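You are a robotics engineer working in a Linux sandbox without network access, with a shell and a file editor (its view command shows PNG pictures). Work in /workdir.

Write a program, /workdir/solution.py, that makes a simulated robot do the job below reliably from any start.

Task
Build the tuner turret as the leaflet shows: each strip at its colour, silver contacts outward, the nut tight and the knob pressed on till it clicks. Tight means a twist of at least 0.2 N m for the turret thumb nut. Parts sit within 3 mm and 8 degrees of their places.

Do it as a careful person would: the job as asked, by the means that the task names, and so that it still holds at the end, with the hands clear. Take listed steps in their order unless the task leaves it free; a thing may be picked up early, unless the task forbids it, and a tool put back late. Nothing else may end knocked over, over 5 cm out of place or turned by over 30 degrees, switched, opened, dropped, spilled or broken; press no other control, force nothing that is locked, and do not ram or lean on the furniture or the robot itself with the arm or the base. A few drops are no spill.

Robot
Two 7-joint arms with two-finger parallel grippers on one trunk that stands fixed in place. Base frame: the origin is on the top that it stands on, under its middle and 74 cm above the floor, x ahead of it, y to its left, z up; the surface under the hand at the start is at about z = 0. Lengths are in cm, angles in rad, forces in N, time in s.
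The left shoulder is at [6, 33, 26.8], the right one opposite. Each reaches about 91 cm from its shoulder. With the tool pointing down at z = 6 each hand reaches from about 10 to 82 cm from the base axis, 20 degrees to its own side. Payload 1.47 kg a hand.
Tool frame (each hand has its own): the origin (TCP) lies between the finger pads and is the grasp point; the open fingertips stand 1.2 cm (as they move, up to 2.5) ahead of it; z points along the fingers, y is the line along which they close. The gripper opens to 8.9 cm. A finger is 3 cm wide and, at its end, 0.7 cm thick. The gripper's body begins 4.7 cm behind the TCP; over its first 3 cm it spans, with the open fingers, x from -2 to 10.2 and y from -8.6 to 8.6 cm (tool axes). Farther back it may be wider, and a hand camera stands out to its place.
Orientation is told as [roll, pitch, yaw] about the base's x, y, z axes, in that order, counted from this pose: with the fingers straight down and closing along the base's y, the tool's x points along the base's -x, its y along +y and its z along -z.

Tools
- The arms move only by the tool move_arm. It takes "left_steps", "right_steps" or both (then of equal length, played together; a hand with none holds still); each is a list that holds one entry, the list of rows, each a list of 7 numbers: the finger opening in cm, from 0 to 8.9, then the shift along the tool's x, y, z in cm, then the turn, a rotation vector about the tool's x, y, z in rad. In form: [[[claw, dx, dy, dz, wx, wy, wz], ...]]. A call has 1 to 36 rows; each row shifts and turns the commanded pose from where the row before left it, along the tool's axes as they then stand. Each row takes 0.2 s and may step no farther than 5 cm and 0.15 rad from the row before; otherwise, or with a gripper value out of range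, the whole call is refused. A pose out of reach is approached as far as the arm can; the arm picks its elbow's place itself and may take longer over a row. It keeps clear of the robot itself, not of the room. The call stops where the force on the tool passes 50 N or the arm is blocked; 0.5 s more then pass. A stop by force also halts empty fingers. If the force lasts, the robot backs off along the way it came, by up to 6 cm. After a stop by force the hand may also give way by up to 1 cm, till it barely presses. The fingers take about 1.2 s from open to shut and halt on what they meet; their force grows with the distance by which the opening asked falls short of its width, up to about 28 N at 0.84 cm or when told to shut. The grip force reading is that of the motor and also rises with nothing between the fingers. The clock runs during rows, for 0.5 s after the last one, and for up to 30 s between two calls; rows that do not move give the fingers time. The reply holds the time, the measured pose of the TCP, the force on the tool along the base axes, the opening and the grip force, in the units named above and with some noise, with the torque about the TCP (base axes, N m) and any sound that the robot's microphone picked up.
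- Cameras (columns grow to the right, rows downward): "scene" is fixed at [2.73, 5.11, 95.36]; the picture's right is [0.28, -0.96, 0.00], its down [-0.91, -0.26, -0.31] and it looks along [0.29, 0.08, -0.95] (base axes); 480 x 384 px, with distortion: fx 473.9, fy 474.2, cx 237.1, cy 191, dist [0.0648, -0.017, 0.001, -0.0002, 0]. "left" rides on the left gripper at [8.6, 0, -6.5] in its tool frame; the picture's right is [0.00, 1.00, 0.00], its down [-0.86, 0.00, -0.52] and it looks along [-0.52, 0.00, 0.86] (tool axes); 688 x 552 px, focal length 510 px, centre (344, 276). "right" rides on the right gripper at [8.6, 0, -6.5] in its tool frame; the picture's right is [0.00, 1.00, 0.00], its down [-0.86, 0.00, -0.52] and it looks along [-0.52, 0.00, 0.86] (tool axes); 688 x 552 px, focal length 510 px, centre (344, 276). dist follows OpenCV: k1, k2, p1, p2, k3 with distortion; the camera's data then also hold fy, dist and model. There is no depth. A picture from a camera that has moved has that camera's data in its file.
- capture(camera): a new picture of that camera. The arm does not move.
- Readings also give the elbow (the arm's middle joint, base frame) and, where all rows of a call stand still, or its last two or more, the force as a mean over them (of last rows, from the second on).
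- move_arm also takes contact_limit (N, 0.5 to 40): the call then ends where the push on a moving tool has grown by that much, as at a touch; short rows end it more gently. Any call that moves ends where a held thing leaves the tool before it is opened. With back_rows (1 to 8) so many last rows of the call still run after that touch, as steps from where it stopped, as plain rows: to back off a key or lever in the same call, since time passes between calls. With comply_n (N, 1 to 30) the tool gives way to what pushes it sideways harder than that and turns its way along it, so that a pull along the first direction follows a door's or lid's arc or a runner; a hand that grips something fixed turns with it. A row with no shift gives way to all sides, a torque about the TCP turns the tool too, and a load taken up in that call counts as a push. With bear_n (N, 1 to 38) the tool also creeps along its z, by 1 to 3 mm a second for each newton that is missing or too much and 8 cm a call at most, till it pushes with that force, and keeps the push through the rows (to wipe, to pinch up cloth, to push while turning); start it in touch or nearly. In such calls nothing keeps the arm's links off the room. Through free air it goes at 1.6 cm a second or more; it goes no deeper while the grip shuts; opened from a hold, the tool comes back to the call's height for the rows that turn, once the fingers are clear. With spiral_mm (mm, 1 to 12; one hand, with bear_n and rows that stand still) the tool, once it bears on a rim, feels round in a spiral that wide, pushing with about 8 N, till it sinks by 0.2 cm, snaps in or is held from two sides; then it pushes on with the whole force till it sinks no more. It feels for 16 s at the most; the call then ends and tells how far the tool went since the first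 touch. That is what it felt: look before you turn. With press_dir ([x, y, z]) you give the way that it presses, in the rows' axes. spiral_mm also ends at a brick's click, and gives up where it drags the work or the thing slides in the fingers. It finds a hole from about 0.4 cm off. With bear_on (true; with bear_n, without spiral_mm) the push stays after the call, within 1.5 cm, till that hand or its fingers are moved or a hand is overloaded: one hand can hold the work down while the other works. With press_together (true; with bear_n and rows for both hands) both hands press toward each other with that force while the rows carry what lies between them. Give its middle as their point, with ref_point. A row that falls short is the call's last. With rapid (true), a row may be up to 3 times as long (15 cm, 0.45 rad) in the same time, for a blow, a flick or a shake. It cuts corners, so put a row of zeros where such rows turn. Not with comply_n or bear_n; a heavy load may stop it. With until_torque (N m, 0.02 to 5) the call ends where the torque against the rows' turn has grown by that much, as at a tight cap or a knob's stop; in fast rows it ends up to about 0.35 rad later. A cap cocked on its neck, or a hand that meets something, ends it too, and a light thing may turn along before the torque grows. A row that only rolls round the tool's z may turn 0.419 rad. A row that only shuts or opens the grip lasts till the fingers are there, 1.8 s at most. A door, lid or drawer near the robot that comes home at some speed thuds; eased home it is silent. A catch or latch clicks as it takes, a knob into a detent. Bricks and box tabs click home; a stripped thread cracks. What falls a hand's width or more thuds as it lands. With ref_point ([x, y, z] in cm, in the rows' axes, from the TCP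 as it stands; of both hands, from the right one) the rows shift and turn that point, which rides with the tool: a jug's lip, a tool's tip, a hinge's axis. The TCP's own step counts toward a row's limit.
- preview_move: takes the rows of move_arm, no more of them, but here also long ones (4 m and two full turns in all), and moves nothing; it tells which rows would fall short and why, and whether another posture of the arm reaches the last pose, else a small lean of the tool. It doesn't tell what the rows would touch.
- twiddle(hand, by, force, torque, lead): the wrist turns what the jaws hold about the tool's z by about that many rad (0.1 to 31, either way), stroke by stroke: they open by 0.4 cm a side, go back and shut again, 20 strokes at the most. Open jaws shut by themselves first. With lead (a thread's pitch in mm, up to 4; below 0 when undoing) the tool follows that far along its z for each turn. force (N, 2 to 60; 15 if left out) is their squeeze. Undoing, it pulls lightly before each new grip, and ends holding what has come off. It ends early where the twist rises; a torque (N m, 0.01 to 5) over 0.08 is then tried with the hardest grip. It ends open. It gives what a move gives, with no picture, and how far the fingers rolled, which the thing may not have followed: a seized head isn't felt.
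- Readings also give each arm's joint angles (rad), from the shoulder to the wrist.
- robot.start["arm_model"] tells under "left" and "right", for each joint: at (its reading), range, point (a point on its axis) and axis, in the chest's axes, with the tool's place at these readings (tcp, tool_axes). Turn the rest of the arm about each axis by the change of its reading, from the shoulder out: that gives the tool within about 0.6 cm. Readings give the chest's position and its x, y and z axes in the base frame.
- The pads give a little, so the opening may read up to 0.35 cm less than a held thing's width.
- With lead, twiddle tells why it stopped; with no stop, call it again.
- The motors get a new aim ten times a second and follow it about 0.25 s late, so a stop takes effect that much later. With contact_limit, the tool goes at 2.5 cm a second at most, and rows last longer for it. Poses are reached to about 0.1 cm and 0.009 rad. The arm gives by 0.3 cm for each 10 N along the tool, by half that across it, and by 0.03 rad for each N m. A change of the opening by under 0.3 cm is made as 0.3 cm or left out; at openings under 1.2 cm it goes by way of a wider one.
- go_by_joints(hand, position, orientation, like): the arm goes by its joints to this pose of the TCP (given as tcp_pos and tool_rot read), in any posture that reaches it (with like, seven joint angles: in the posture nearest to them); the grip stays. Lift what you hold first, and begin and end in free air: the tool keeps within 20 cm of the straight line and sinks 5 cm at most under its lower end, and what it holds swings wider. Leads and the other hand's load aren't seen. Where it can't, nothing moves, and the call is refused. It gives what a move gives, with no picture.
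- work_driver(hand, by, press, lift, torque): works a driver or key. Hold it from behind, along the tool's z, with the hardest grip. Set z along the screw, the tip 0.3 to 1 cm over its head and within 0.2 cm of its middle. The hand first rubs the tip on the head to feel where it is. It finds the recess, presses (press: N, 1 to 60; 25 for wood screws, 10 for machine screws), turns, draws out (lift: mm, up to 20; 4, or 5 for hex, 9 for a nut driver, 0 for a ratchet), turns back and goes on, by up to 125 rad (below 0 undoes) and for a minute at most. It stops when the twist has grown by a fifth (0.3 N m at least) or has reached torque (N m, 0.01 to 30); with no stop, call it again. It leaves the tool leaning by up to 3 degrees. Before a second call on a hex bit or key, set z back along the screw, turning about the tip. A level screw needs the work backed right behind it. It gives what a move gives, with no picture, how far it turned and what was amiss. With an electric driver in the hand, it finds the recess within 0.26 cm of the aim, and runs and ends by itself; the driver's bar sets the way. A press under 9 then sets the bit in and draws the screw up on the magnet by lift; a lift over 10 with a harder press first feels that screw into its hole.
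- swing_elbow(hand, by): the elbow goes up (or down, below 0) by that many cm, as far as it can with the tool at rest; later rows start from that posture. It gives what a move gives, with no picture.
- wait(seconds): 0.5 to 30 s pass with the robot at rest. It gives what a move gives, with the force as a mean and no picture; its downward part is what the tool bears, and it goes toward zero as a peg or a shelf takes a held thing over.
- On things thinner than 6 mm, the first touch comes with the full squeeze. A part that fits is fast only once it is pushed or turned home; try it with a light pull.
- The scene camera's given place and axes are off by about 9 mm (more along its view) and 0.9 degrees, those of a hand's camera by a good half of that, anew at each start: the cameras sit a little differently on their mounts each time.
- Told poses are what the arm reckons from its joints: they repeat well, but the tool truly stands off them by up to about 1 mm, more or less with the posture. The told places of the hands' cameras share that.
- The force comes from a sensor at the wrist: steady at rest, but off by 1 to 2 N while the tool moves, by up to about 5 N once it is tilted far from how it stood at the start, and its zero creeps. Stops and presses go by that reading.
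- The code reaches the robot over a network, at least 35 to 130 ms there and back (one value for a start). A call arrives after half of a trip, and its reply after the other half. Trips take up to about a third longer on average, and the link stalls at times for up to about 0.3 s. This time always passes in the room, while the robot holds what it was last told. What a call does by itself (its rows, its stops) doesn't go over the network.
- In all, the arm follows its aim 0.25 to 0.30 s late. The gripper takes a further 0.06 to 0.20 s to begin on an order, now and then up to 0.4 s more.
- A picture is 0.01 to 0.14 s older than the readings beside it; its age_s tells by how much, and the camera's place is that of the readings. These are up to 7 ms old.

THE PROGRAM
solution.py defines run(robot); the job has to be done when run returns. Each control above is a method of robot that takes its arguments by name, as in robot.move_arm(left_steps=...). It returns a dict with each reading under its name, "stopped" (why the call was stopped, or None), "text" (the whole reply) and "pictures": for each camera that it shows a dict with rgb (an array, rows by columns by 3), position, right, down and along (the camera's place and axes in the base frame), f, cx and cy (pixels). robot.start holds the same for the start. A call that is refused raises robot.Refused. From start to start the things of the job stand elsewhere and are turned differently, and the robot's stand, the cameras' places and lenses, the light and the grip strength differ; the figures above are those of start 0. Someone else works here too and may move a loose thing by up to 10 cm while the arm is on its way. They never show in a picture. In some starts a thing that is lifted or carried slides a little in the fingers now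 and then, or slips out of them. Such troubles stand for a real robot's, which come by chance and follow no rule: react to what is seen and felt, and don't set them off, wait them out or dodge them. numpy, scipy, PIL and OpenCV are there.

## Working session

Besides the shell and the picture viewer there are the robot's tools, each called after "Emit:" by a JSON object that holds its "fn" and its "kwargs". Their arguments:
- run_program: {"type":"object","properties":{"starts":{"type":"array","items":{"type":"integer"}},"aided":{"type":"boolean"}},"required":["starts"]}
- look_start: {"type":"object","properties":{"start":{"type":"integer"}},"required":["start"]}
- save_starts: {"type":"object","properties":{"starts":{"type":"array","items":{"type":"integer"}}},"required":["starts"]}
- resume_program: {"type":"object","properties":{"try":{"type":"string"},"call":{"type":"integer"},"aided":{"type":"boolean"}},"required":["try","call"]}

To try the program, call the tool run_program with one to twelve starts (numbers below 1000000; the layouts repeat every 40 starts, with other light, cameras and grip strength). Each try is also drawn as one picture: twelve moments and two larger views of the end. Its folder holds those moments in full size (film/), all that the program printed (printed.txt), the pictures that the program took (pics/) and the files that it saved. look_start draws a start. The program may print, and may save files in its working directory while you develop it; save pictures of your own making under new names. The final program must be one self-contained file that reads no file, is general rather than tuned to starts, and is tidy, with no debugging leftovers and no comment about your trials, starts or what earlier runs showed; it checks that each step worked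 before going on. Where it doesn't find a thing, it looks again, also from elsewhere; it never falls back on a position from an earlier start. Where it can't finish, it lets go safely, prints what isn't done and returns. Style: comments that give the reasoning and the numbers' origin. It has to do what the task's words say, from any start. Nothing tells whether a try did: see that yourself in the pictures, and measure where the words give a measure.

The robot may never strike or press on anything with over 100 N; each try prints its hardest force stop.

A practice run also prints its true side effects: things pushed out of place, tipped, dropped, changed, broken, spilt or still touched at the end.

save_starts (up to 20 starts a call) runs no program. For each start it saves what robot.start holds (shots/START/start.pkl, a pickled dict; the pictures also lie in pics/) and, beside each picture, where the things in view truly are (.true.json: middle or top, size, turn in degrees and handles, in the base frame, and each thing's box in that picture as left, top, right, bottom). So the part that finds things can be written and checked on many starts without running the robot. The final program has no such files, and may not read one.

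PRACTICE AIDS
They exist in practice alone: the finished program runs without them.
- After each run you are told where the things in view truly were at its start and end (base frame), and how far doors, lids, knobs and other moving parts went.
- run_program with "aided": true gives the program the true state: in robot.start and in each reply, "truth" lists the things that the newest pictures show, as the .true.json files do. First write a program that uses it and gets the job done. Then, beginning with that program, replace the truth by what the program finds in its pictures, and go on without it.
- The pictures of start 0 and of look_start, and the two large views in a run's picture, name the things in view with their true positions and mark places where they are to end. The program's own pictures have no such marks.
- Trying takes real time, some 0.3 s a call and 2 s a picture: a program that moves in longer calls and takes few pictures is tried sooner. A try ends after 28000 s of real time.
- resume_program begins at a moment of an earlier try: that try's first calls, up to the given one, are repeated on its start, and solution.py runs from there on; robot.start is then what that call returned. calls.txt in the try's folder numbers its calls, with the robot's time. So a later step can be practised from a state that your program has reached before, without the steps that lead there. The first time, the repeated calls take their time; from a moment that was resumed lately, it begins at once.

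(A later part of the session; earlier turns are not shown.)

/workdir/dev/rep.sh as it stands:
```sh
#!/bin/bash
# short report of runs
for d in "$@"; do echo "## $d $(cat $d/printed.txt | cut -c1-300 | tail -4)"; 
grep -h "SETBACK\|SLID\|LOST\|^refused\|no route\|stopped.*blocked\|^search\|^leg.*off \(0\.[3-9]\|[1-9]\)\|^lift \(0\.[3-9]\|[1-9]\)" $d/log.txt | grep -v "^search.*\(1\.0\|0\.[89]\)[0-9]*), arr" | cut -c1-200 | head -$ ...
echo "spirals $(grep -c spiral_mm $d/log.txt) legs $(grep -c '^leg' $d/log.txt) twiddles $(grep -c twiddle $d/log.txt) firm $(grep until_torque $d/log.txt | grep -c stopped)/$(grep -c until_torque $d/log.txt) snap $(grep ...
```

Emit:
{"fn": "run_program", "kwargs": {"starts": [105,109,110,120,121,122,123,124,125,126,127,128], "aided": true}}

```text
start 105: the program ran to its end; ended at 1829 s after 1019 calls; force stops 0; side effects: none; picture: runs/040_start105/film.png
truly, at the start (base frame, cm): red channel strip middle [27.6, 30.4, 3.9], turned -58.0 degrees; orange channel strip middle [17.1, 38.0, 3.9], turned -58.0 degrees; yellow channel strip middle [23.4, 37.3, 3.9], turned -58.0 degrees; green channel strip middle [29.8, 36.5, 3.9], turned -58.0 degrees; blue channel strip middle [23.4, 27.8, 3.9], turned -58.0 degrees; purple channel strip middle [25.6, 43.3, 3.9], turned -58.0 degrees; grey channel strip middle [19.2, 34.6, 3.9], turned -58.0 degrees; white channel strip middle [25.5, 33.8, 3.9], turned -58.0 degrees; brown channel strip middle [31.9, 33.1, 3.9], turned -58.0 degrees; black channel strip middle [21.3, 40.7, 3.9], turned -58.0 degrees; pink channel strip middle [27.7, 39.9, 3.9], turned -58.0 degrees; teal channel strip middle [21.3, 31.2, 3.9], turned -58.0 degrees; retaining plate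 middle [41.1, 15.4, 0.7], turned 157.0 degrees; detent star middle [11.7, -5.1, 0.6], turned -88.0 degrees; nylon collar middle [27.3, -15.6, 0.5], turned 11.0 degrees; turret thumb nut middle [14.2, 12.7, 0.7], turned 91.0 degrees
truly, at the end (base frame, cm): red channel strip middle [23.7, 13.0, 6.2], turned -90.0 degrees; orange channel strip middle [24.2, 14.6, 6.2], turned -118.0 degrees; yellow channel strip middle [25.3, 15.8, 6.2], turned -153.0 degrees; green channel strip middle [27.0, 16.3, 6.2], turned -180.0 degrees; blue channel strip middle [28.6, 15.9, 6.2], turned 150.0 degrees; purple channel strip middle [29.9, 14.6, 6.2], turned 122.0 degrees; grey channel strip middle [30.3, 13.0, 6.2], turned 88.0 degrees; white channel strip middle [29.9, 11.3, 6.2], turned 60.0 degrees; brown channel strip middle [28.6, 10.1, 6.2], turned 30.0 degrees; black channel strip middle [27.0, 9.7, 6.2], turned 0.0 degrees; pink channel strip middle [25.4, 10.1, 6.2], turned -29.0 degrees; teal channel strip middle [24.2, 11.4, 6.2], turned -60.0 degrees; retaining plate middle [27.0, 13.0, 10.4], turned 157.0 degrees; detent star middle [27.0, 13.0, 11.6], turned -59.0 degrees; nylon collar middle [27.0, 13.0, 12.7], turned 40.0 degrees; turret thumb nut middle [27.0, 13.0, 13.9], turned 75.0 degrees

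start 109: the program ran to its end; ended at 802 s after 627 calls; force stops 0; side effects: none; picture: runs/040_start109/film.png
truly, at the start (base frame, cm): red channel strip middle [26.4, 28.2, 3.9], turned -91.0 degrees; green channel strip middle [31.5, 32.1, 3.9], turned -91.0 degrees; blue channel strip middle [21.4, 28.3, 3.9], turned -91.0 degrees; purple channel strip middle [31.7, 40.1, 3.9], turned -91.0 degrees; white channel strip middle [26.5, 32.2, 3.9], turned -91.0 degrees; brown channel strip middle [31.4, 28.1, 3.9], turned -91.0 degrees; pink channel strip middle [31.6, 36.1, 3.9], turned -91.0 degrees; teal channel strip middle [21.5, 32.3, 3.9], turned -91.0 degrees; retaining plate middle [37.5, 7.5, 0.7], turned 81.0 degrees; detent star middle [18.5, -8.1, 0.6], turned -39.0 degrees; turret thumb nut middle [4.5, 15.3, 0.7], turned -60.0 degrees; channel knob middle [9.4, 3.4, 1.0], turned -123.0 degrees; turret leaflet middle [54.3, 10.4, 13.3], turned -86.0 degrees; strip block middle [26.3, 34.2, 1.5], turned -91.0 degrees; turret drum middle [22.0, 13.0, 8.1], turned -90.0 degrees; ion trap middle [25.7, -21.5, 0.5], turned 0.0 degrees
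truly, at the end (base frame, cm): red channel strip middle [18.7, 13.0, 6.2], turned -91.0 degrees; orange channel strip middle [19.2, 14.6, 6.2], turned -120.0 degrees; yellow channel strip middle [20.3, 15.8, 6.2], turned -151.0 degrees; green channel strip middle [22.0, 16.3, 6.2], turned 180.0 degrees; blue channel strip middle [23.6, 15.9, 6.2], turned 150.0 degrees; purple channel strip middle [24.9, 14.7, 6.2], turned 120.0 degrees; grey channel strip middle [25.3, 13.0, 6.2], turned 90.0 degrees; white channel strip middle [24.8, 11.3, 6.2], turned 60.0 degrees; brown channel strip middle [23.7, 10.1, 6.2], turned 30.0 degrees; black channel strip middle [22.0, 9.7, 6.2], turned -1.0 degrees; pink channel strip middle [20.4, 10.2, 6.2], turned -30.0 degrees; teal channel strip middle [19.2, 11.3, 6.2], turned -60.0 degrees; retaining plate middle [22.0, 13.0, 10.4], turned 111.0 degrees; detent star middle [22.0, 13.0, 11.7], turned 0.0 degrees; nylon collar middle [22.0, 13.0, 12.8], turned -144.0 degrees; turret thumb nut middle [4.5, 15.3, 0.7], turned -60.0 degrees
Stopped: no arm reaches the thumb nut. Not done: thumb nut, knob

start 110: the program ran to its end; ended at 803 s after 502 calls; force stops 0; side effects: none; picture: runs/040_start110/film.png
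truly, at the start (base frame, cm): red channel strip middle [28.6, 24.6, 3.9], turned -119.0 degrees; orange channel strip middle [29.9, 37.6, 3.9], turned -119.0 degrees; yellow channel strip middle [32.4, 31.7, 3.9], turned -119.0 degrees; green channel strip middle [34.9, 25.8, 3.9], turned -119.0 degrees; blue channel strip middle [24.2, 27.0, 3.9], turned -119.0 degrees; purple channel strip middle [38.7, 32.8, 3.9], turned -119.0 degrees; grey channel strip middle [28.0, 34.1, 3.9], turned -119.0 degrees; white channel strip middle [30.5, 28.2, 3.9], turned -119.0 degrees; brown channel strip middle [33.0, 22.2, 3.9], turned -119.0 degrees; black channel strip middle [34.3, 35.2, 3.9], turned -119.0 degrees; pink channel strip middle [36.8, 29.3, 3.9], turned -119.0 degrees; teal channel strip middle [26.1, 30.5, 3.9], turned -119.0 degrees; retaining plate middle [41.2, 8.6, 0.7], turned -132.0 degrees; detent star middle [43.8, -8.3, 0.6], turned 121.0 degrees; nylon collar middle [43.6, 15.7, 0.5], turned -55.0 degrees; turret thumb nut middle [16.3, -6.6, 0.7], turned -180.0 degrees
truly, at the end (base frame, cm): red channel strip middle [23.7, 8.0, 6.2], turned -89.0 degrees; orange channel strip middle [24.1, 9.6, 6.2], turned -122.0 degrees; yellow channel strip middle [25.3, 10.8, 6.2], turned -151.0 degrees; green channel strip middle [27.0, 11.3, 6.2], turned 179.0 degrees; blue channel strip middle [28.7, 10.8, 6.2], turned 150.0 degrees; purple channel strip middle [29.9, 9.6, 6.2], turned 119.0 degrees; grey channel strip middle [30.3, 8.0, 6.2], turned 90.0 degrees; white channel strip middle [29.8, 6.3, 6.2], turned 60.0 degrees; brown channel strip middle [28.6, 5.1, 6.2], turned 31.0 degrees; black channel strip middle [27.0, 4.7, 6.2], turned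 -2.0 degrees; pink channel strip middle [36.0, 18.9, 0.6], turned 45.0 degrees; teal channel strip middle [26.0, 30.5, 3.9], turned -118.0 degrees; retaining plate middle [41.2, 8.6, 0.7], turned -132.0 degrees; detent star middle [43.8, -8.3, 0.6], turned 121.0 degrees; nylon collar middle [43.6, 15.7, 0.5], turned -55.0 degrees; turret thumb nut middle [16.3, -6.6, 0.7], turned -180.0 degrees
Stopped: the pink strip can't be put down. Not done: pink strip, teal strip, retaining plate, detent star, nylon collar, thumb nut, knob

start 120: the program ran to its end; ended at 975 s after 589 calls; force stops 0; side effects: none; picture: runs/040_start120/film.png
truly, at the start (base frame, cm): red channel strip middle [23.5, 24.4, 3.9], turned -115.0 degrees; orange channel strip middle [24.0, 37.4, 3.9], turned -115.0 degrees; yellow channel strip middle [26.8, 31.7, 3.9], turned -115.0 degrees; green channel strip middle [29.7, 26.0, 3.9], turned -115.0 degrees; blue channel strip middle [18.9, 26.5, 3.9], turned -115.0 degrees; purple channel strip middle [33.1, 33.2, 3.9], turned -115.0 degrees; grey channel strip middle [22.3, 33.8, 3.9], turned -115.0 degrees; white channel strip middle [25.1, 28.1, 3.9], turned -115.0 degrees; brown channel strip middle [28.0, 22.3, 3.9], turned -115.0 degrees; black channel strip middle [28.5, 35.3, 3.9], turned -115.0 degrees; pink channel strip middle [31.4, 29.6, 3.9], turned -115.0 degrees; teal channel strip middle [20.6, 30.2, 3.9], turned -115.0 degrees; retaining plate middle [42.8, 8.1, 0.7], turned 145.0 degrees; detent star middle [37.6, -10.2, 0.6], turned 19.0 degrees; nylon collar middle [27.4, -4.5, 0.5], turned -37.0 degrees; turret thumb nut middle [27.7, -12.3, 0.7], turned 65.0 degrees
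truly, at the end (base frame, cm): red channel strip middle [23.7, 8.0, 6.2], turned -87.0 degrees; orange channel strip middle [24.2, 9.6, 6.2], turned -120.0 degrees; yellow channel strip middle [25.4, 10.8, 6.2], turned -150.0 degrees; green channel strip middle [27.0, 11.3, 6.2], turned 180.0 degrees; blue channel strip middle [28.7, 10.8, 6.2], turned 152.0 degrees; purple channel strip middle [29.9, 9.6, 6.2], turned 124.0 degrees; grey channel strip middle [30.3, 8.0, 6.2], turned 92.0 degrees; white channel strip middle [29.9, 6.4, 6.2], turned 58.0 degrees; brown channel strip middle [28.7, 5.2, 6.2], turned 30.0 degrees; black channel strip middle [27.0, 4.7, 6.2], turned 0.0 degrees; pink channel strip middle [25.3, 5.2, 6.2], turned -30.0 degrees; teal channel strip middle [24.2, 6.3, 6.2], turned -60.0 degrees; retaining plate middle [27.0, 8.0, 10.4], turned 142.0 degrees; detent star middle [27.0, 8.0, 11.6], turned 59.0 degrees; nylon collar middle [27.0, 8.0, 12.7], turned -38.0 degrees; turret thumb nut middle [27.0, 8.0, 13.9], turned 77.0 degrees

start 121: the program ran to its end; ended at 1191 s after 663 calls; force stops 0; side effects: none; picture: runs/040_start121/film.png
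truly, at the start (base frame, cm): red channel strip middle [30.0, 19.4, 3.9], turned -71.0 degrees; orange channel strip middle [21.4, 29.2, 3.9], turned -71.0 degrees; yellow channel strip middle [27.4, 27.0, 3.9], turned -71.0 degrees; green channel strip middle [33.4, 24.8, 3.9], turned -71.0 degrees; blue channel strip middle [25.2, 17.8, 3.9], turned -71.0 degrees; purple channel strip middle [30.9, 32.3, 3.9], turned -71.0 degrees; grey channel strip middle [22.7, 25.4, 3.9], turned -71.0 degrees; white channel strip middle [28.7, 23.2, 3.9], turned -71.0 degrees; brown channel strip middle [34.7, 21.0, 3.9], turned -71.0 degrees; black channel strip middle [26.2, 30.8, 3.9], turned -71.0 degrees; pink channel strip middle [32.2, 28.6, 3.9], turned -71.0 degrees; teal channel strip middle [24.0, 21.6, 3.9], turned -71.0 degrees; retaining plate middle [2.8, -10.3, 0.7], turned -117.0 degrees; detent star middle [28.1, -10.7, 0.6], turned -29.0 degrees; nylon collar middle [4.2, 9.3, 0.5], turned -25.0 degrees; turret thumb nut middle [21.1, -13.1, 0.7], turned -112.0 degrees
truly, at the end (base frame, cm): red channel strip middle [18.7, 3.0, 6.2], turned -90.0 degrees; orange channel strip middle [19.2, 4.6, 6.2], turned -123.0 degrees; yellow channel strip middle [20.3, 5.8, 6.2], turned -150.0 degrees; green channel strip middle [22.0, 6.3, 6.2], turned 179.0 degrees; blue channel strip middle [23.6, 5.8, 6.2], turned 149.0 degrees; purple channel strip middle [24.9, 4.6, 6.2], turned 120.0 degrees; grey channel strip middle [25.3, 3.0, 6.2], turned 90.0 degrees; white channel strip middle [24.8, 1.4, 6.2], turned 61.0 degrees; brown channel strip middle [23.6, 0.1, 6.2], turned 30.0 degrees; black channel strip middle [22.0, -0.3, 6.2], turned 1.0 degrees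; pink channel strip middle [20.4, 0.1, 6.2], turned -29.0 degrees; teal channel strip middle [19.2, 1.4, 6.2], turned -59.0 degrees; retaining plate middle [22.0, 3.0, 10.4], turned -117.0 degrees; detent star middle [22.0, 3.0, 11.6], turned -1.0 degrees; nylon collar middle [22.0, 3.0, 12.7], turned 60.0 degrees; turret thumb nut middle [22.0, 3.0, 13.9], turned -97.0 degrees

start 122: the program ran to its end; ended at 1064 s after 661 calls; force stops 0; side effects: none; picture: runs/040_start122/film.png
truly, at the start (base frame, cm): red channel strip middle [26.1, 39.4, 3.9], turned -94.0 degrees; orange channel strip middle [22.1, 51.7, 3.9], turned -94.0 degrees; yellow channel strip middle [26.7, 47.4, 3.9], turned -94.0 degrees; green channel strip middle [31.4, 43.0, 3.9], turned -94.0 degrees; blue channel strip middle [21.1, 39.8, 3.9], turned -94.0 degrees; purple channel strip middle [32.0, 50.9, 3.9], turned -94.0 degrees; grey channel strip middle [21.8, 47.7, 3.9], turned -94.0 degrees; white channel strip middle [26.4, 43.4, 3.9], turned -94.0 degrees; brown channel strip middle [31.1, 39.0, 3.9], turned -94.0 degrees; black channel strip middle [27.0, 51.3, 3.9], turned -94.0 degrees; pink channel strip middle [31.7, 47.0, 3.9], turned -94.0 degrees; teal channel strip middle [21.4, 43.8, 3.9], turned -94.0 degrees; retaining plate middle [34.9, 13.1, 0.7], turned -121.0 degrees; detent star middle [44.0, 38.8, 0.6], turned 170.0 degrees; nylon collar middle [38.4, 29.7, 0.5], turned 78.0 degrees; turret thumb nut middle [5.3, 21.5, 0.7], turned -128.0 degrees
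truly, at the end (base frame, cm): red channel strip middle [23.7, 28.0, 6.2], turned -92.0 degrees; orange channel strip middle [24.1, 29.6, 6.2], turned -121.0 degrees; yellow channel strip middle [25.3, 30.9, 6.2], turned -150.0 degrees; green channel strip middle [27.0, 31.3, 6.2], turned -179.0 degrees; blue channel strip middle [28.6, 30.9, 6.2], turned 150.0 degrees; purple channel strip middle [29.8, 29.6, 6.2], turned 120.0 degrees; grey channel strip middle [30.3, 28.0, 6.2], turned 88.0 degrees; white channel strip middle [29.8, 26.4, 6.2], turned 61.0 degrees; brown channel strip middle [28.7, 25.1, 6.2], turned 27.0 degrees; black channel strip middle [27.0, 24.7, 6.2], turned -1.0 degrees; pink channel strip middle [25.4, 25.2, 6.2], turned -31.0 degrees; teal channel strip middle [24.2, 26.4, 6.2], turned -60.0 degrees; retaining plate middle [27.0, 28.1, 10.4], turned -91.0 degrees; detent star middle [27.0, 28.0, 11.6], turned 149.0 degrees; nylon collar middle [27.0, 28.0, 12.7], turned 78.0 degrees; channel knob middle [27.0, 28.0, 15.8], turned -121.0 degrees

start 123: the program ran to its end; ended at 1109 s after 628 calls; force stops 0; side effects: none; picture: runs/040_start123/film.png
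truly, at the start (base frame, cm): red channel strip middle [31.1, 17.9, 3.9], turned -89.0 degrees; orange channel strip middle [25.9, 29.8, 3.9], turned -89.0 degrees; yellow channel strip middle [31.0, 25.9, 3.9], turned -89.0 degrees; green channel strip middle [36.0, 22.0, 3.9], turned -89.0 degrees; blue channel strip middle [26.1, 17.8, 3.9], turned -89.0 degrees; purple channel strip middle [35.9, 30.0, 3.9], turned -89.0 degrees; grey channel strip middle [26.0, 25.8, 3.9], turned -89.0 degrees; white channel strip middle [31.0, 21.9, 3.9], turned -89.0 degrees; brown channel strip middle [36.1, 18.0, 3.9], turned -89.0 degrees; black channel strip middle [30.9, 29.9, 3.9], turned -89.0 degrees; pink channel strip middle [36.0, 26.0, 3.9], turned -89.0 degrees; teal channel strip middle [26.0, 21.8, 3.9], turned -89.0 degrees; retaining plate middle [34.0, -16.8, 0.7], turned 45.0 degrees; detent star middle [36.6, -5.6, 0.6], turned -156.0 degrees; nylon collar middle [12.4, -23.5, 0.5], turned -132.0 degrees; turret thumb nut middle [22.4, -14.1, 0.7], turned -145.0 degrees
truly, at the end (base frame, cm): red channel strip middle [18.7, 3.0, 6.2], turned -90.0 degrees; orange channel strip middle [19.2, 4.6, 6.2], turned -118.0 degrees; yellow channel strip middle [20.3, 5.8, 6.2], turned -150.0 degrees; green channel strip middle [22.0, 6.3, 6.2], turned -180.0 degrees; blue channel strip middle [23.7, 5.9, 6.2], turned 151.0 degrees; purple channel strip middle [24.8, 4.6, 6.2], turned 120.0 degrees; grey channel strip middle [25.3, 3.0, 6.2], turned 91.0 degrees; white channel strip middle [24.8, 1.3, 6.2], turned 61.0 degrees; brown channel strip middle [23.7, 0.1, 6.2], turned 30.0 degrees; black channel strip middle [22.0, -0.3, 6.2], turned 0.0 degrees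; pink channel strip middle [20.3, 0.1, 6.2], turned -30.0 degrees; teal channel strip middle [19.1, 1.4, 6.2], turned -60.0 degrees; retaining plate middle [22.0, 3.0, 10.4], turned 81.0 degrees; detent star middle [22.0, 3.0, 11.6], turned -119.0 degrees; turret thumb nut middle [22.0, 3.0, 13.9], turned -94.0 degrees; channel knob middle [22.0, 3.0, 15.8], turned -31.0 degrees

start 124: the program ran to its end; ended at 35 s after 28 calls; force stops 0; side effects: none; picture: runs/040_start124/film.png
truly, at the start (base frame, cm): red channel strip middle [29.5, 43.6, 3.9], turned -109.0 degrees; yellow channel strip middle [32.0, 51.2, 3.9], turned -109.0 degrees; green channel strip middle [35.5, 45.8, 3.9], turned -109.0 degrees; blue channel strip middle [24.7, 45.2, 3.9], turned -109.0 degrees; purple channel strip middle [38.0, 53.4, 3.9], turned -109.0 degrees; grey channel strip middle [27.3, 52.8, 3.9], turned -109.0 degrees; white channel strip middle [30.7, 47.4, 3.9], turned -109.0 degrees; brown channel strip middle [34.2, 42.0, 3.9], turned -109.0 degrees; black channel strip middle [33.3, 55.0, 3.9], turned -109.0 degrees; pink channel strip middle [36.7, 49.6, 3.9], turned -109.0 degrees; teal channel strip middle [26.0, 49.0, 3.9], turned -109.0 degrees; retaining plate middle [38.3, 5.0, 0.7], turned -66.0 degrees; detent star middle [20.1, 6.2, 0.6], turned -161.0 degrees; nylon collar middle [35.2, 18.0, 0.5], turned -26.0 degrees; turret thumb nut middle [13.9, 21.4, 0.7], turned 120.0 degrees; channel knob middle [32.1, 12.9, 1.0], turned 172.0 degrees
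truly, at the end (base frame, cm): red channel strip middle [29.5, 43.6, 3.9], turned -109.0 degrees; yellow channel strip middle [32.0, 51.2, 3.9], turned -109.0 degrees; green channel strip middle [35.5, 45.8, 3.9], turned -109.0 degrees; purple channel strip middle [38.0, 53.4, 3.9], turned -109.0 degrees; white channel strip middle [30.7, 47.4, 3.9], turned -109.0 degrees; brown channel strip middle [34.2, 42.0, 3.9], turned -109.0 degrees; black channel strip middle [33.3, 55.0, 3.9], turned -109.0 degrees; pink channel strip middle [36.7, 49.6, 3.9], turned -109.0 degrees; retaining plate middle [38.3, 5.0, 0.7], turned -66.0 degrees; detent star middle [20.1, 6.2, 0.6], turned -161.0 degrees; nylon collar middle [35.2, 18.0, 0.5], turned -26.0 degrees; turret thumb nut middle [13.9, 21.4, 0.7], turned 120.0 degrees; channel knob middle [32.1, 12.9, 1.0], turned 172.0 degrees; turret drum middle [27.0, 28.0, 8.1], turned -90.0 degrees; turret leaflet middle [59.3, 30.1, 13.3], turned -98.0 degrees; strip block middle [31.2, 49.4, 1.5], turned -109.0 degrees
Stopped: the left arm can't get out of the way. Not done: red strip, orange strip, yellow strip, green strip, blue strip, purple strip, grey strip, white strip, brown strip, black strip, pink strip, teal strip, retaining plate, detent star, nylon collar, thumb nut, knob
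The arms aren't put away: the left arm can't get out of the way.

start 125: the program ran to its end; ended at 1045 s after 607 calls; force stops 0; side effects: none; picture: runs/040_start125/film.png
truly, at the start (base frame, cm): red channel strip middle [24.6, 24.2, 3.9], turned -93.0 degrees; yellow channel strip middle [24.9, 32.2, 3.9], turned -93.0 degrees; green channel strip middle [29.7, 28.0, 3.9], turned -93.0 degrees; blue channel strip middle [19.6, 24.4, 3.9], turned -93.0 degrees; purple channel strip middle [30.1, 35.9, 3.9], turned -93.0 degrees; grey channel strip middle [19.9, 32.4, 3.9], turned -93.0 degrees; white channel strip middle [24.7, 28.2, 3.9], turned -93.0 degrees; brown channel strip middle [29.6, 24.0, 3.9], turned -93.0 degrees; black channel strip middle [25.1, 36.2, 3.9], turned -93.0 degrees; pink channel strip middle [29.9, 32.0, 3.9], turned -93.0 degrees; teal channel strip middle [19.7, 28.4, 3.9], turned -93.0 degrees; retaining plate middle [23.1, -10.0, 0.7], turned -175.0 degrees; detent star middle [30.7, -14.4, 0.6], turned -175.0 degrees; nylon collar middle [36.5, 16.5, 0.5], turned -134.0 degrees; turret thumb nut middle [15.0, -1.8, 0.7], turned 125.0 degrees; channel knob middle [20.5, -17.1, 1.0], turned -93.0 degrees
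truly, at the end (base frame, cm): red channel strip middle [23.8, 8.0, 6.2], turned -90.0 degrees; orange channel strip middle [24.1, 9.6, 6.2], turned -119.0 degrees; yellow channel strip middle [25.4, 10.8, 6.2], turned -148.0 degrees; green channel strip middle [27.1, 11.2, 6.2], turned -180.0 degrees; blue channel strip middle [28.7, 10.8, 6.2], turned 149.0 degrees; purple channel strip middle [29.9, 9.7, 6.2], turned 119.0 degrees; grey channel strip middle [30.3, 8.0, 6.2], turned 90.0 degrees; white channel strip middle [29.8, 6.3, 6.2], turned 60.0 degrees; brown channel strip middle [28.7, 5.1, 6.2], turned 32.0 degrees; black channel strip middle [27.0, 4.7, 6.2], turned -2.0 degrees; pink channel strip middle [25.4, 5.1, 6.2], turned -28.0 degrees; teal channel strip middle [24.2, 6.3, 6.2], turned -60.0 degrees; retaining plate middle [27.0, 8.0, 10.4], turned -143.0 degrees; detent star middle [27.1, 8.0, 11.6], turned -148.0 degrees; nylon collar middle [27.1, 8.0, 12.7], turned -165.0 degrees; turret thumb nut middle [27.0, 8.0, 13.9], turned 140.0 degrees

start 126: the program ran to its end; ended at 1025 s after 620 calls; force stops 0; side effects: none; picture: runs/040_start126/film.png
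truly, at the start (base frame, cm): red channel strip middle [18.3, 43.1, 3.9], turned -123.0 degrees; orange channel strip middle [20.7, 55.8, 3.9], turned -123.0 degrees; yellow channel strip middle [22.7, 49.8, 3.9], turned -123.0 degrees; green channel strip middle [24.6, 43.7, 3.9], turned -123.0 degrees; blue channel strip middle [14.1, 45.8, 3.9], turned -123.0 degrees; purple channel strip middle [29.1, 50.3, 3.9], turned -123.0 degrees; grey channel strip middle [18.5, 52.5, 3.9], turned -123.0 degrees; white channel strip middle [20.5, 46.4, 3.9], turned -123.0 degrees; brown channel strip middle [22.4, 40.3, 3.9], turned -123.0 degrees; black channel strip middle [24.9, 53.1, 3.9], turned -123.0 degrees; pink channel strip middle [26.9, 47.0, 3.9], turned -123.0 degrees; teal channel strip middle [16.3, 49.2, 3.9], turned -123.0 degrees; retaining plate middle [38.0, 2.3, 0.7], turned 75.0 degrees; detent star middle [41.3, 29.2, 0.6], turned 63.0 degrees; nylon collar middle [29.8, 14.1, 0.5], turned -54.0 degrees; turret thumb nut middle [23.3, 9.0, 0.7], turned 52.0 degrees
truly, at the end (base frame, cm): yellow channel strip middle [25.3, 30.8, 6.2], turned -150.0 degrees; green channel strip middle [27.0, 31.3, 6.2], turned -177.0 degrees; blue channel strip middle [28.6, 30.9, 6.2], turned 148.0 degrees; purple channel strip middle [29.8, 29.6, 6.2], turned 120.0 degrees; grey channel strip middle [30.3, 28.0, 6.2], turned 89.0 degrees; white channel strip middle [29.9, 26.4, 6.2], turned 60.0 degrees; brown channel strip middle [28.7, 25.1, 6.2], turned 31.0 degrees; black channel strip middle [27.0, 24.7, 6.2], turned 0.0 degrees; pink channel strip middle [25.4, 25.1, 6.2], turned -29.0 degrees; retaining plate middle [27.0, 28.0, 10.4], turned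 104.0 degrees; detent star middle [27.0, 28.0, 11.6], turned 89.0 degrees; nylon collar middle [27.0, 28.0, 12.7], turned -25.0 degrees; channel knob middle [27.0, 28.0, 15.8], turned 128.0 degrees

start 127: the program ran to its end; ended at 1069 s after 624 calls; force stops 0; side effects: none; picture: runs/040_start127/film.png
truly, at the start (base frame, cm): red channel strip middle [23.1, 22.1, 3.9], turned -87.0 degrees; orange channel strip middle [17.5, 33.8, 3.9], turned -87.0 degrees; yellow channel strip middle [22.7, 30.0, 3.9], turned -87.0 degrees; green channel strip middle [27.9, 26.3, 3.9], turned -87.0 degrees; blue channel strip middle [18.1, 21.8, 3.9], turned -87.0 degrees; purple channel strip middle [27.5, 34.3, 3.9], turned -87.0 degrees; grey channel strip middle [17.7, 29.8, 3.9], turned -87.0 degrees; white channel strip middle [22.9, 26.1, 3.9], turned -87.0 degrees; brown channel strip middle [28.1, 22.3, 3.9], turned -87.0 degrees; black channel strip middle [22.5, 34.0, 3.9], turned -87.0 degrees; pink channel strip middle [27.7, 30.3, 3.9], turned -87.0 degrees; teal channel strip middle [17.9, 25.8, 3.9], turned -87.0 degrees; retaining plate middle [27.7, -17.3, 0.7], turned 111.0 degrees; detent star middle [35.5, -7.8, 0.6], turned -4.0 degrees; nylon collar middle [25.3, -8.3, 0.5], turned 102.0 degrees; turret thumb nut middle [9.9, 6.3, 0.7], turned -166.0 degrees
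truly, at the end (base frame, cm): red channel strip middle [23.7, 8.0, 6.2], turned -88.0 degrees; orange channel strip middle [24.1, 9.6, 6.2], turned -119.0 degrees; yellow channel strip middle [25.4, 10.9, 6.2], turned -149.0 degrees; green channel strip middle [27.0, 11.3, 6.2], turned -178.0 degrees; blue channel strip middle [28.6, 10.8, 6.2], turned 150.0 degrees; purple channel strip middle [29.9, 9.6, 6.2], turned 119.0 degrees; grey channel strip middle [30.3, 8.0, 6.2], turned 90.0 degrees; white channel strip middle [29.9, 6.3, 6.2], turned 60.0 degrees; brown channel strip middle [28.7, 5.1, 6.2], turned 30.0 degrees; black channel strip middle [27.0, 4.7, 6.2], turned 5.0 degrees; pink channel strip middle [25.4, 5.2, 6.2], turned -30.0 degrees; teal channel strip middle [24.2, 6.3, 6.2], turned -60.0 degrees; retaining plate middle [27.0, 8.0, 10.4], turned 172.0 degrees; detent star middle [27.0, 8.0, 11.6], turned 30.0 degrees; nylon collar middle [27.0, 7.9, 12.7], turned 96.0 degrees; turret thumb nut middle [27.0, 8.0, 13.9], turned 151.0 degrees

start 128: the program ran to its end; ended at 1074 s after 652 calls; force stops 0; side effects: none; picture: runs/040_start128/film.png
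truly, at the start (base frame, cm): red channel strip middle [24.9, 21.4, 3.9], turned -86.0 degrees; orange channel strip middle [19.0, 33.0, 3.9], turned -86.0 degrees; yellow channel strip middle [24.3, 29.4, 3.9], turned -86.0 degrees; green channel strip middle [29.5, 25.8, 3.9], turned -86.0 degrees; blue channel strip middle [19.9, 21.0, 3.9], turned -86.0 degrees; purple channel strip middle [28.9, 33.8, 3.9], turned -86.0 degrees; grey channel strip middle [19.3, 29.0, 3.9], turned -86.0 degrees; white channel strip middle [24.6, 25.4, 3.9], turned -86.0 degrees; brown channel strip middle [29.9, 21.8, 3.9], turned -86.0 degrees; black channel strip middle [23.9, 33.4, 3.9], turned -86.0 degrees; pink channel strip middle [29.2, 29.8, 3.9], turned -86.0 degrees; teal channel strip middle [19.6, 25.0, 3.9], turned -86.0 degrees; retaining plate middle [37.6, -14.3, 0.7], turned 162.0 degrees; detent star middle [40.2, -1.8, 0.6], turned 168.0 degrees; nylon collar middle [33.0, -2.5, 0.5], turned -20.0 degrees; turret thumb nut middle [26.9, -11.0, 0.7], turned -27.0 degrees
truly, at the end (base frame, cm): red channel strip middle [23.7, 8.0, 6.2], turned -90.0 degrees; orange channel strip middle [24.2, 9.7, 6.2], turned -120.0 degrees; yellow channel strip middle [25.4, 10.8, 6.2], turned -150.0 degrees; green channel strip middle [27.0, 11.3, 6.2], turned 177.0 degrees; blue channel strip middle [28.6, 10.8, 6.2], turned 149.0 degrees; purple channel strip middle [29.8, 9.6, 6.2], turned 119.0 degrees; grey channel strip middle [30.3, 8.0, 6.2], turned 90.0 degrees; white channel strip middle [29.9, 6.3, 6.2], turned 62.0 degrees; brown channel strip middle [28.7, 5.1, 6.2], turned 30.0 degrees; black channel strip middle [27.0, 4.7, 6.2], turned 2.0 degrees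; pink channel strip middle [25.4, 5.1, 6.2], turned -32.0 degrees; teal channel strip middle [24.1, 6.4, 6.2], turned -59.0 degrees; retaining plate middle [27.0, 8.0, 10.4], turned -168.0 degrees; detent star middle [27.0, 8.0, 11.6], turned 179.0 degrees; nylon collar middle [27.0, 8.0, 12.7], turned -22.0 degrees; turret thumb nut middle [27.0, 8.0, 13.9], turned -42.0 degrees
```

```bash
cd /workdir; N=9 dev/rep.sh runs/040*; cut -c1-250 runs/040_start124/log.txt | head -70
```

```text
## runs/040_start105 
leg left off 0.35 [56.99 42.45 82.66] 1.4
leg left off 0.66 [53.77 40.56 90.59] 0.8
leg left off 0.37 [54.75  6.46 58.36] 1.3
SLID red strip 164.2 move_arm [-0.02  0.06  0.25] dtilt 0 [23.7, 13.0, 7.3] open 1.18
LOST in go_by_joints 452.1 stopped (left hand): the held thing left the tool; the commanded pose is now the measured one ['heard: thud']
SETBACK the brown strip slipped out of the fingers [32.45 19.23 18.14]
SLID brown strip 553.6 move_arm [-0.02  0.01  2.34] dtilt 90 [32.5, 18.6, 4.1] open 1.18
SLID brown strip 556.9 go_by_joints [-0.1  -0.03  2.48] dtilt 93 [33.5, 12.9, 19.3] open 1.18
leg left off 0.41 [41.27  6.83 47.62] 3.8
spirals 0 legs 434 twiddles 16 firm 3/3 snap 1 thud 2
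## runs/040_start109 Stopped: no arm reaches the thumb nut. Not done: thumb nut, knob
leg left off 0.35 [55.81  9.07 64.17] 0.3
refused right [ 0.99 -0.01  0.5   2.05 -0.08  1.06  0.87] [ 1.03  0.06  0.56  2.02 -0.05  1.06  1.07] it found no way there; nothing moved
refused right [ 0.99 -0.01  0.5   2.05 -0.08  1.06  0.87] [ 1.01  0.03  0.53  2.04 -0.07  1.06  0.97] it found no way there; nothing moved
refused right [ 1.    0.01  0.52  2.04 -0.08  1.06  0.92] [ 1.01  0.03  0.53  2.04 -0.07  1.06  0.97] it found no way there; nothing moved
refused right [ 1.    0.01  0.52  2.04 -0.08  1.06  0.92] [ 1.05  0.08  0.56  2.02 -0.05  1.06  1.11] it found no way there; nothing moved
refused right [ 1.    0.01  0.52  2.04 -0.08  1.06  0.92] [ 1.02  0.04  0.54  2.03 -0.06  1.06  1.02] it found no way there; nothing moved
refused right [ 1.    0.01  0.52  2.04 -0.08  1.06  0.92] [ 1.01  0.03  0.53  2.04 -0.07  1.06  0.97] it found no way there; nothing moved
refused right [ 1.    0.01  0.52  2.04 -0.08  1.06  0.92] [ 1.01  0.02  0.54  2.04 -0.07  1.06  1.13] it found no way there; nothing moved
refused right [ 1.    0.01  0.52  2.04 -0.08  1.06  0.92] [ 1.    0.02  0.53  2.04 -0.08  1.06  1.03] it found no way there; nothing moved
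spirals 0 legs 191 twiddles 0 firm 0/0 snap 0 thud 0
## runs/040_start110 Stopped: the pink strip can't be put down. Not done: pink strip, teal strip, retaining plate, detent star, nylon collar, thumb nut, knob
leg left off 0.38 [42.27 31.07 95.23] 4.5
leg left off 0.39 [50.78 21.16 86.95] 4.8
leg left off 0.33 [56.87  7.45 58.9 ] 0.8
SLID grey strip 370.4 move_arm [-0.23  0.12  0.  ] dtilt 0 [27.9, 34.1, 5.9] open 1.2
SLID grey strip 378.9 move_arm [0.08 0.13 0.03] dtilt 1 [30.4, 8.0, 14.7] open 1.2
SLID white strip 405.6 move_arm [-0.24  0.09  0.01] dtilt 0 [30.3, 28.1, 5.9] open 1.2
SLID white strip 412.7 go_by_joints [ 0.11  0.03 -0.01] dtilt 1 [29.8, 6.4, 21.4] open 1.2
SLID brown strip 447.8 go_by_joints [-0.24  0.02  0.12] dtilt 1 [28.5, 5.3, 21.3] open 1.2
SLID black strip 478.0 move_arm [-0.19  0.16  0.04] dtilt 1 [34.2, 35.2, 21.5] open 1.2
spirals 0 legs 206 twiddles 0 firm 0/0 snap 0 thud 2
## runs/040_start120 
search knob (np.float64(0.7654364705085754), array([14.2 , -9.64,  0.  ]))
leg right off 0.35 [26.99  7.99 21.  ] 5.3
spirals 2 legs 158 twiddles 16 firm 3/3 snap 1 thud 0
## runs/040_start121 
leg left off 0.31 [ 40.77  33.34 110.25] 2.8
leg left off 0.36 [51.74  2.34 62.13] 4.3
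search knob (np.float64(0.7502886652946472), array([ 11.8 , -11.44,   0.  ]))
leg left off 0.54 [37.21  2.11 98.39] 4.4
lift 0.39999999999999986
leg right off 0.39 [ 51.77 -36.98  66.41] 4.9
SLID nylon collar 768.2 move_arm [-0.11  0.02  0.06] dtilt 4 [22.1, 2.9, 14.9] open 1.56
spirals 3 legs 221 twiddles 16 firm 3/3 snap 1 thud 0
## runs/040_start122 
leg left off 0.33 [53.94 21.61 70.71] 1.3
LOST in move_arm 592.0 stopped in row 2 (left hand): the held thing left the tool; the commanded pose is now the measured one []
SETBACK the detent star slipped out of the fingers [43.95 38.76  1.98]
spirals 1 legs 203 twiddles 16 firm 3/3 snap 1 thud 0
## runs/040_start123 
leg left off 0.4 [52.63  3.43 59.44] 3.3
SLID orange strip 172.2 go_by_joints [-0.26 -0.   -0.01] dtilt 0 [26.0, 29.0, 22.0] open 1.22
leg left off 0.56 [ 34.53 -22.19  32.97] 4.8
leg left off 0.85 [ 21.32 -18.5   22.06] 3.5
leg right off 0.42 [47.19  3.61 24.29] 4.6
SETBACK the fingers missed the thumb nut 
spirals 3 legs 182 twiddles 16 firm 3/3 snap 1 thud 0
## runs/040_start124 Stopped: the left arm can't get out of the way. Not done: red strip, orange strip, yellow strip, green strip, blue strip, purple strip, grey strip, white strip, brown strip, black strip, pink strip, teal strip, retaining plate, detent star, nylon collar, thumb nut, knob
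The arms aren't put away: the left arm can't get out of the way.
leg left off 0.39 [54.84 10.13 78.48] 1.0
no route
no route
no route
no route
no route
no route
no route
no route
spirals 0 legs 17 twiddles 0 firm 0/0 snap 0 thud 0
## runs/040_start125 
leg left off 0.4 [56.54 38.34 72.1 ] 0.2
leg left off 0.71 [53.56 38.44 85.19] 4.2
leg left off 0.3 [56.57 31.82 83.4 ] 0.8
leg left off 0.31 [46.72 -1.26 47.54] 4.6
leg left off 0.39 [57.22 11.74 63.87] 0.2
spirals 4 legs 181 twiddles 16 firm 3/3 snap 1 thud 0
## runs/040_start126 
search knob (np.float64(0.7697449922561646), array([ 9.4, 17.6,  0. ]))
lift 0.49999999999999983
spirals 2 legs 185 twiddles 16 firm 3/3 snap 1 thud 0
## runs/040_start127 
leg left off 0.48 [55.75 34.94 71.9 ] 1.0
leg left off 0.31 [47.82 -0.53 46.17] 4.6
search knob (np.float64(0.7473816275596619), array([12.43, -7.6 ,  0.  ]))
SLID teal strip 533.0 go_by_joints [-0.01 -0.02  0.28] dtilt 0 [24.9, 12.3, 20.9] open 1.21
SLID retaining plate 576.1 move_arm [-0.17  0.17  1.88] dtilt 1 [27.6, -17.4, 0.8] open 2.12
LOST in move_arm 576.7 stopped in row 1 (right hand): the held thing left the tool; the commanded pose is now the measured one []
SETBACK the retaining plate slipped out of the fingers [ 27.77 -17.36   3.23]
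spirals 0 legs 168 twiddles 16 firm 3/3 snap 1 thud 0
## runs/040_start128 
leg left off 0.31 [53.77  3.57 57.5 ] 2.2
search knob (np.float64(0.7997499704360962), array([ 10.6 , -10.57,   0.  ]))
leg left off 0.66 [57.68 -3.19 66.82] 0.7
SETBACK the fingers missed the retaining plate 
leg right off 0.32 [40.09 -2.02 20.95] 4.4
LOST in move_arm 625.4 stopped in row 4 (right hand): the held thing left the tool; the commanded pose is now the measured one []
SETBACK the detent star slipped out of the fingers [40.21 -2.   10.62]
leg right off 0.38 [26.99  7.96 21.  ] 5.3
spirals 1 legs 181 twiddles 16 firm 3/3 snap 1 thud 0
===== survey
leg left off 0.01 [50.21 32.91 46.08] 3.9
leg left off 0.01 [54.84 19.93 61.79] 0.4
leg left off 0.04 [52.28  7.39 76.39] 2.0
leg left off 0.39 [54.84 10.13 78.48] 1.0
leg left off 0.09 [55.37 10.71 81.07] 0.9
leg left off 0.06 [52.63  9.45 85.28] 4.2
leg left off 0.09 [45.55  7.23 91.25] 4.6
leg left off 0.05 [52.34 11.16 80.17] 4.4
  move_arm right t=12.9 p=[46.14, 3.3, 33.86] F=[0.0, 0.4, 0.0] o=8.88  
travel right 0.0 0.3 [ 0.53 -0.15 -0.02  1.77  0.27  1.99 -2.59]
leg right off 0.05 [38.79 -5.35 35.39] 4.7
leg right off 0.06 [ 30.   -12.    37.99] 4.8
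picture v001_right_survey
travel right 0.0 0.3 [ 0.66  0.16  0.21  1.49  0.5   1.61 -1.79]
leg right off 0.03 [29.51 12.08 37.99] 4.5
picture v002_right_survey
leg right off 0.11 [ 43.95 -10.64  51.31] 4.5
leg right off 0.03 [ 38.7  -36.28  64.11] 4.5
  move_arm left t=23.4 p=[52.41, 11.2, 80.15] F=[0.0, 0.0, 0.0] o=8.88  
travel left 0.0 0.8 [-1.88  0.7   2.22  1.88 -0.31  2.21 -2.66]
leg left off 0.01 [54.34 17.16 57.85] 2.0
leg left off 0.05 [44.41 25.5  44.16] 4.8
leg left off 0.03 [30.   28.   37.99] 4.6
picture v003_left_survey
drum score 0.88834614
travel left 0.9 1.2 [-1.73  1.07  2.32  2.1  -0.54  1.91 -1.89]
leg left off 0.04 [34.77 32.35 34.24] 0.4
picture v004_left_survey
leaflets [(array([65.5 , 33.34,  0.  ]), array([15.  , 19.25]), np.float64(-0.14)), (array([ 61.46, -37.74,   0.  ]), array([15. , 24.5]), np.float64(-0.02))]
===== cal
  move_arm left t=35.3 p=[34.74, 32.35, 34.21] F=[-0.1, -0.3, 0.0] o=6.0  
travel left 0.8 3.1 [ 0.5  -1.03 -0.55  2.74 -0.47  1.39 -2.85]
no route
travel left 0.8 4.7 [-1.7   0.93  2.16  2.45  2.4  -1.39  0.88]
no route
travel left 5.1 10.2 [ 0.64 -0.36 -0.65  2.36  2.9  -1.08  0.14]
no route
travel left 0.4 2.7 [ 0.32 -1.05 -0.35  2.8  -0.31  1.37  1.78]
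no route
travel left 0.8 5.8 [ 0.7  -0.45 -0.59  2.44  2.87 -1.1  -1.29]
no route
travel left 0.8 3.1 [ 0.2  -1.13 -0.33  2.83 -0.3   1.43  0.1 ]
no route
travel left 0.4 5.5 [ 0.77 -0.59 -0.66  2.5   2.76 -1.15 -2.79]
no route
travel left 0.9 6.2 [ 1.08 -0.78 -0.79  2.53  2.59 -1.26 -2.5 ]
no route
travel left 5.1 8.9 [-1.71  1.11  2.29  2.59  2.4  -1.5  -2.11]
no route
travel left 0.3 2.6 [ 0.32 -1.07 -0.48  2.77 -0.43  1.4  -1.42]
no route
travel left 0.6 5.7 [ 0.61 -0.44 -0.67  2.41  2.84 -1.1   1.7 ]
no route
travel left 5.1 9.0 [-1.72  1.09  2.21  2.52  2.35 -1.5   2.5 ]
no route
travel left 5.2 10.7 [ 1.34 -0.99 -0.93  2.5   2.4  -1.42  2.4 ]
no route
travel left 0.7 2.9 [ 0.15 -0.59 -0.77  2.52 -0.1   1.54 -2.5 ]
no route
travel left 0.7 2.9 [ 0.19 -0.58 -0.78  2.55  0.09  1.28 -2.06]
no route
travel left 0.7 3.0 [ 0.04 -0.95 -0.82  2.76 -0.11  1.15 -1.52]
no route
travel left 0.7 3.0 [ 0.03 -1.02 -0.83  2.72 -0.18  1.5  -1.94]
no route
travel left 0.7 3.0 [ 0.52 -0.44 -0.91  2.38 -0.2   1.59 -2.81]
no route
travel left 0.7 3.0 [ 0.54 -0.43 -0.91  2.4   0.04  1.41 -2.36]
no route
```

```bash
cd /workdir && cat src/b_arm.py
```

```text
# ---------------------------------------------------------------------------------------------
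# The arms: kinematics and shape. The lengths are those of robot.start["arm_model"]. The arms
# are mirror images; one chain serves both if the left one's joints 1, 3, 5 and 7 change their sign.
# ---------------------------------------------------------------------------------------------

SHOULDER = {"left": np.array([6.0, 33.0, 26.8]), "right": np.array([6.0, -33.0, 26.8])}
SIGN = {"left": np.array([-1, 1, -1, 1, -1, 1, -1]), "right": np.ones(7)}
UPPER_ARM = np.array([5.25, 0.0, 29.3])
FOREARM = np.array([-7.75, 0.0, 34.25])
WRIST = np.array([-7.6, 0.0, 24.7])
FLANGE = np.diag([-1.0, -1.0, 1.0])
JOINT_LOW = np.array([-3.054, -2.025, -3.054, -0.052, -3.054, -1.658, -3.054])
JOINT_HIGH = np.array([3.054, 2.059, 3.054, 3.159, 3.054, 3.107, 3.054])


def link_frames(hand, q):
    """Origins (n, 7, 3) and axes (n, 7, 3, 3) of links 1 to 6 and of the tool, for n postures."""
    q = np.atleast_2d(q)
    axes, R = [], np.eye(3)
    for joint in range(7):
        R = R @ turn(1 if joint % 2 else 2, q[:, joint])
        axes.append(R)
    shoulder = np.broadcast_to(SHOULDER[hand], (len(q), 3))
    elbow = shoulder + axes[2] @ UPPER_ARM
    wrist = elbow + axes[3] @ FOREARM
    axes[6] = axes[6] @ FLANGE
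    origins = [shoulder, shoulder, shoulder, elbow, wrist, wrist, wrist + axes[5] @ WRIST]
    return np.stack(origins, 1), np.stack(axes, 1)


def tool_pose(hand, q):
    origins, axes = link_frames(hand, q)
    return origins[0, 6], axes[0, 6]


def postures(hand, place, R, rolls):
    """All postures that reach a tool pose with the last joint at one of the angles `rolls`."""
    R6 = R @ FLANGE @ turn(2, -rolls)
    reach = place - R6 @ WRIST - SHOULDER[hand]
    a, b = norm(UPPER_ARM), norm(FOREARM)
    bend = (norm(reach) ** 2 - a * a - b * b) / (2 * a * b)
    ok = np.abs(bend) < 1
    R6, reach, rolls = R6[ok], reach[ok], rolls[ok]
    q4 = np.arccos(bend[ok]) + np.arctan2(UPPER_ARM[0], UPPER_ARM[2]) - np.arctan2(FOREARM[0], FOREARM[2])
    # The elbow may swivel round the line from shoulder to wrist. Joint 5's axis has to stand
    # square to joint 6's, which leaves two places on that circle.
    line = turn(1, -q4) @ UPPER_ARM + FOREARM
    line /= norm(line)[:, None]
    u = reach / norm(reach)[:, None]
    across = R6[:, :, 1] - u * (R6[:, :, 1] * u).sum(1, keepdims=True)
    cosine = -line[:, 2] * (R6[:, :, 1] * u).sum(1) / (line[:, 0] * norm(across) + 1e-12)
    across /= norm(across)[:, None] + 1e-12
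    ok = np.abs(cosine) < 1
    sine = np.sqrt(np.clip(1 - cosine ** 2, 0, 1))
    found = []
    for side in (1, -1):
        v = cosine[:, None] * across + side * sine[:, None] * np.cross(u, across)
        z = line[:, 2:] * u + line[:, :1] * v
        x = line[:, :1] * u - line[:, 2:] * v
        R4 = np.stack([x, np.cross(z, x), z], 2)
        W = R4.transpose(0, 2, 1) @ R6
        q5, q6 = np.arctan2(-W[:, 0, 1], W[:, 1, 1]), np.arctan2(-W[:, 2, 0], W[:, 2, 2])
        S = R4 @ turn(1, -q4)
        for s in (1, -1):
            found.append(np.stack([np.arctan2(s * S[:, 1, 2], s * S[:, 0, 2]),
                                   s * np.arccos(np.clip(S[:, 2, 2], -1, 1)),
                                   np.arctan2(s * S[:, 2, 1], -s * S[:, 2, 0]), q4, q5, q6, rolls], 1)[ok])
    q = np.vstack(found)
    return q[((q > JOINT_LOW) & (q < JOINT_HIGH)).all(1)]


def _balls(link, *pieces):
    """Rows of (link, x, y, z, radius) that fill the capsules (start, end, radius) of one link."""
    rows = []
    for start, end, radius in pieces:
        n = int(np.ceil(norm(np.subtract(end, start)) / (0.8 * radius))) + 1
        rows += [(link, *p, radius) for p in np.linspace(start, end, n)]
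    return rows


# The left arm's links as balls in each link's own frame, measured in the cameras' pictures.
ARM_BALLS = np.array(
    _balls(0, ((0, 0, -12), (0, 0, 0), 4.9), ((0, -3.7, 0), (0, -7.5, 0), 5.2))
    + _balls(1, ((0, -7.5, 4), (0, -7.5, 11), 5.0), ((0, -3.7, 11.5), (0, 0, 12), 5.2))
    + _balls(2, ((0, 0, 16), (5.25, 0, 29.3), 4.9), ((5.25, 4, 29.3), (5.25, 8, 29.3), 4.8))
    + _balls(3, ((-2.5, 8, 3.2), (-7.75, 7.5, 9.7), 4.6), ((-7.75, 3.7, 10.2), (-7.75, 0, 10.7), 4.7),
             ((-7.75, 0, 14.7), (-7.75, 0, 18.7), 4.5))
    + _balls(4, ((0, 0, -11.5), (0, 0, -11.5), 4.4), ((0, 3.5, -9), (0, 6.5, -5.5), 3.3),
             ((0, 6, -2.7), (0, 6, -2.7), 3.5), ((0, -1, 0), (0, 5, 0), 4.3))
    + _balls(5, ((-3.8, 0, 0), (-7.6, 0, 0), 4.4), ((-7.6, 0, 3.2), (-7.6, 0, 9.5), 4.2)))


def reach_of_tips(opening):
    """How far the fingertips stand ahead of the TCP."""
    return np.interp(opening, [3, 6, 7.5, 8.9], [2.5, 2.15, 1.8, 1.2])


def hand_balls(opening):
    """Rows of (x, y, z, radius) in the tool's frame: housing, knuckles, fingers and camera."""
    w = opening / 2
    rows = [(-3.8, 0, -11, 2.2), (8.9, 0, -6.9, 2.3), (6, 0, -9.7, 1.5)]
    for s in (1, -1):
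        rows += [(0, 2 * s, -13, 3.3), (0, 2.6 * s, -9.5, 3.0), (0, s * (w / 2 + 3), -7, 2.3),
                 (0, s * (w + 2.3), -4.3, 2.3), (0, s * (w + 0.7), -1.5, 1.7), (0, s * (w + 0.4), 0.9, 1.6)]
    return np.array(rows)


def arm_balls(hand, q, tool_balls):
    """Centres (n, m, 3), radii (m) and link numbers (m) of the arm with this outline of its tool."""
    balls = np.vstack([ARM_BALLS * [1, 1, 1 if hand == "left" else -1, 1, 1], np.c_[np.full(len(tool_balls), 6), tool_balls]])
    link = balls[:, 0].astype(int)
    origins, axes = link_frames(hand, q)
    return origins[:, link] + np.einsum("nmij,mj->nmi", axes[:, link], balls[:, 1:4]), balls[:, 4], link
```

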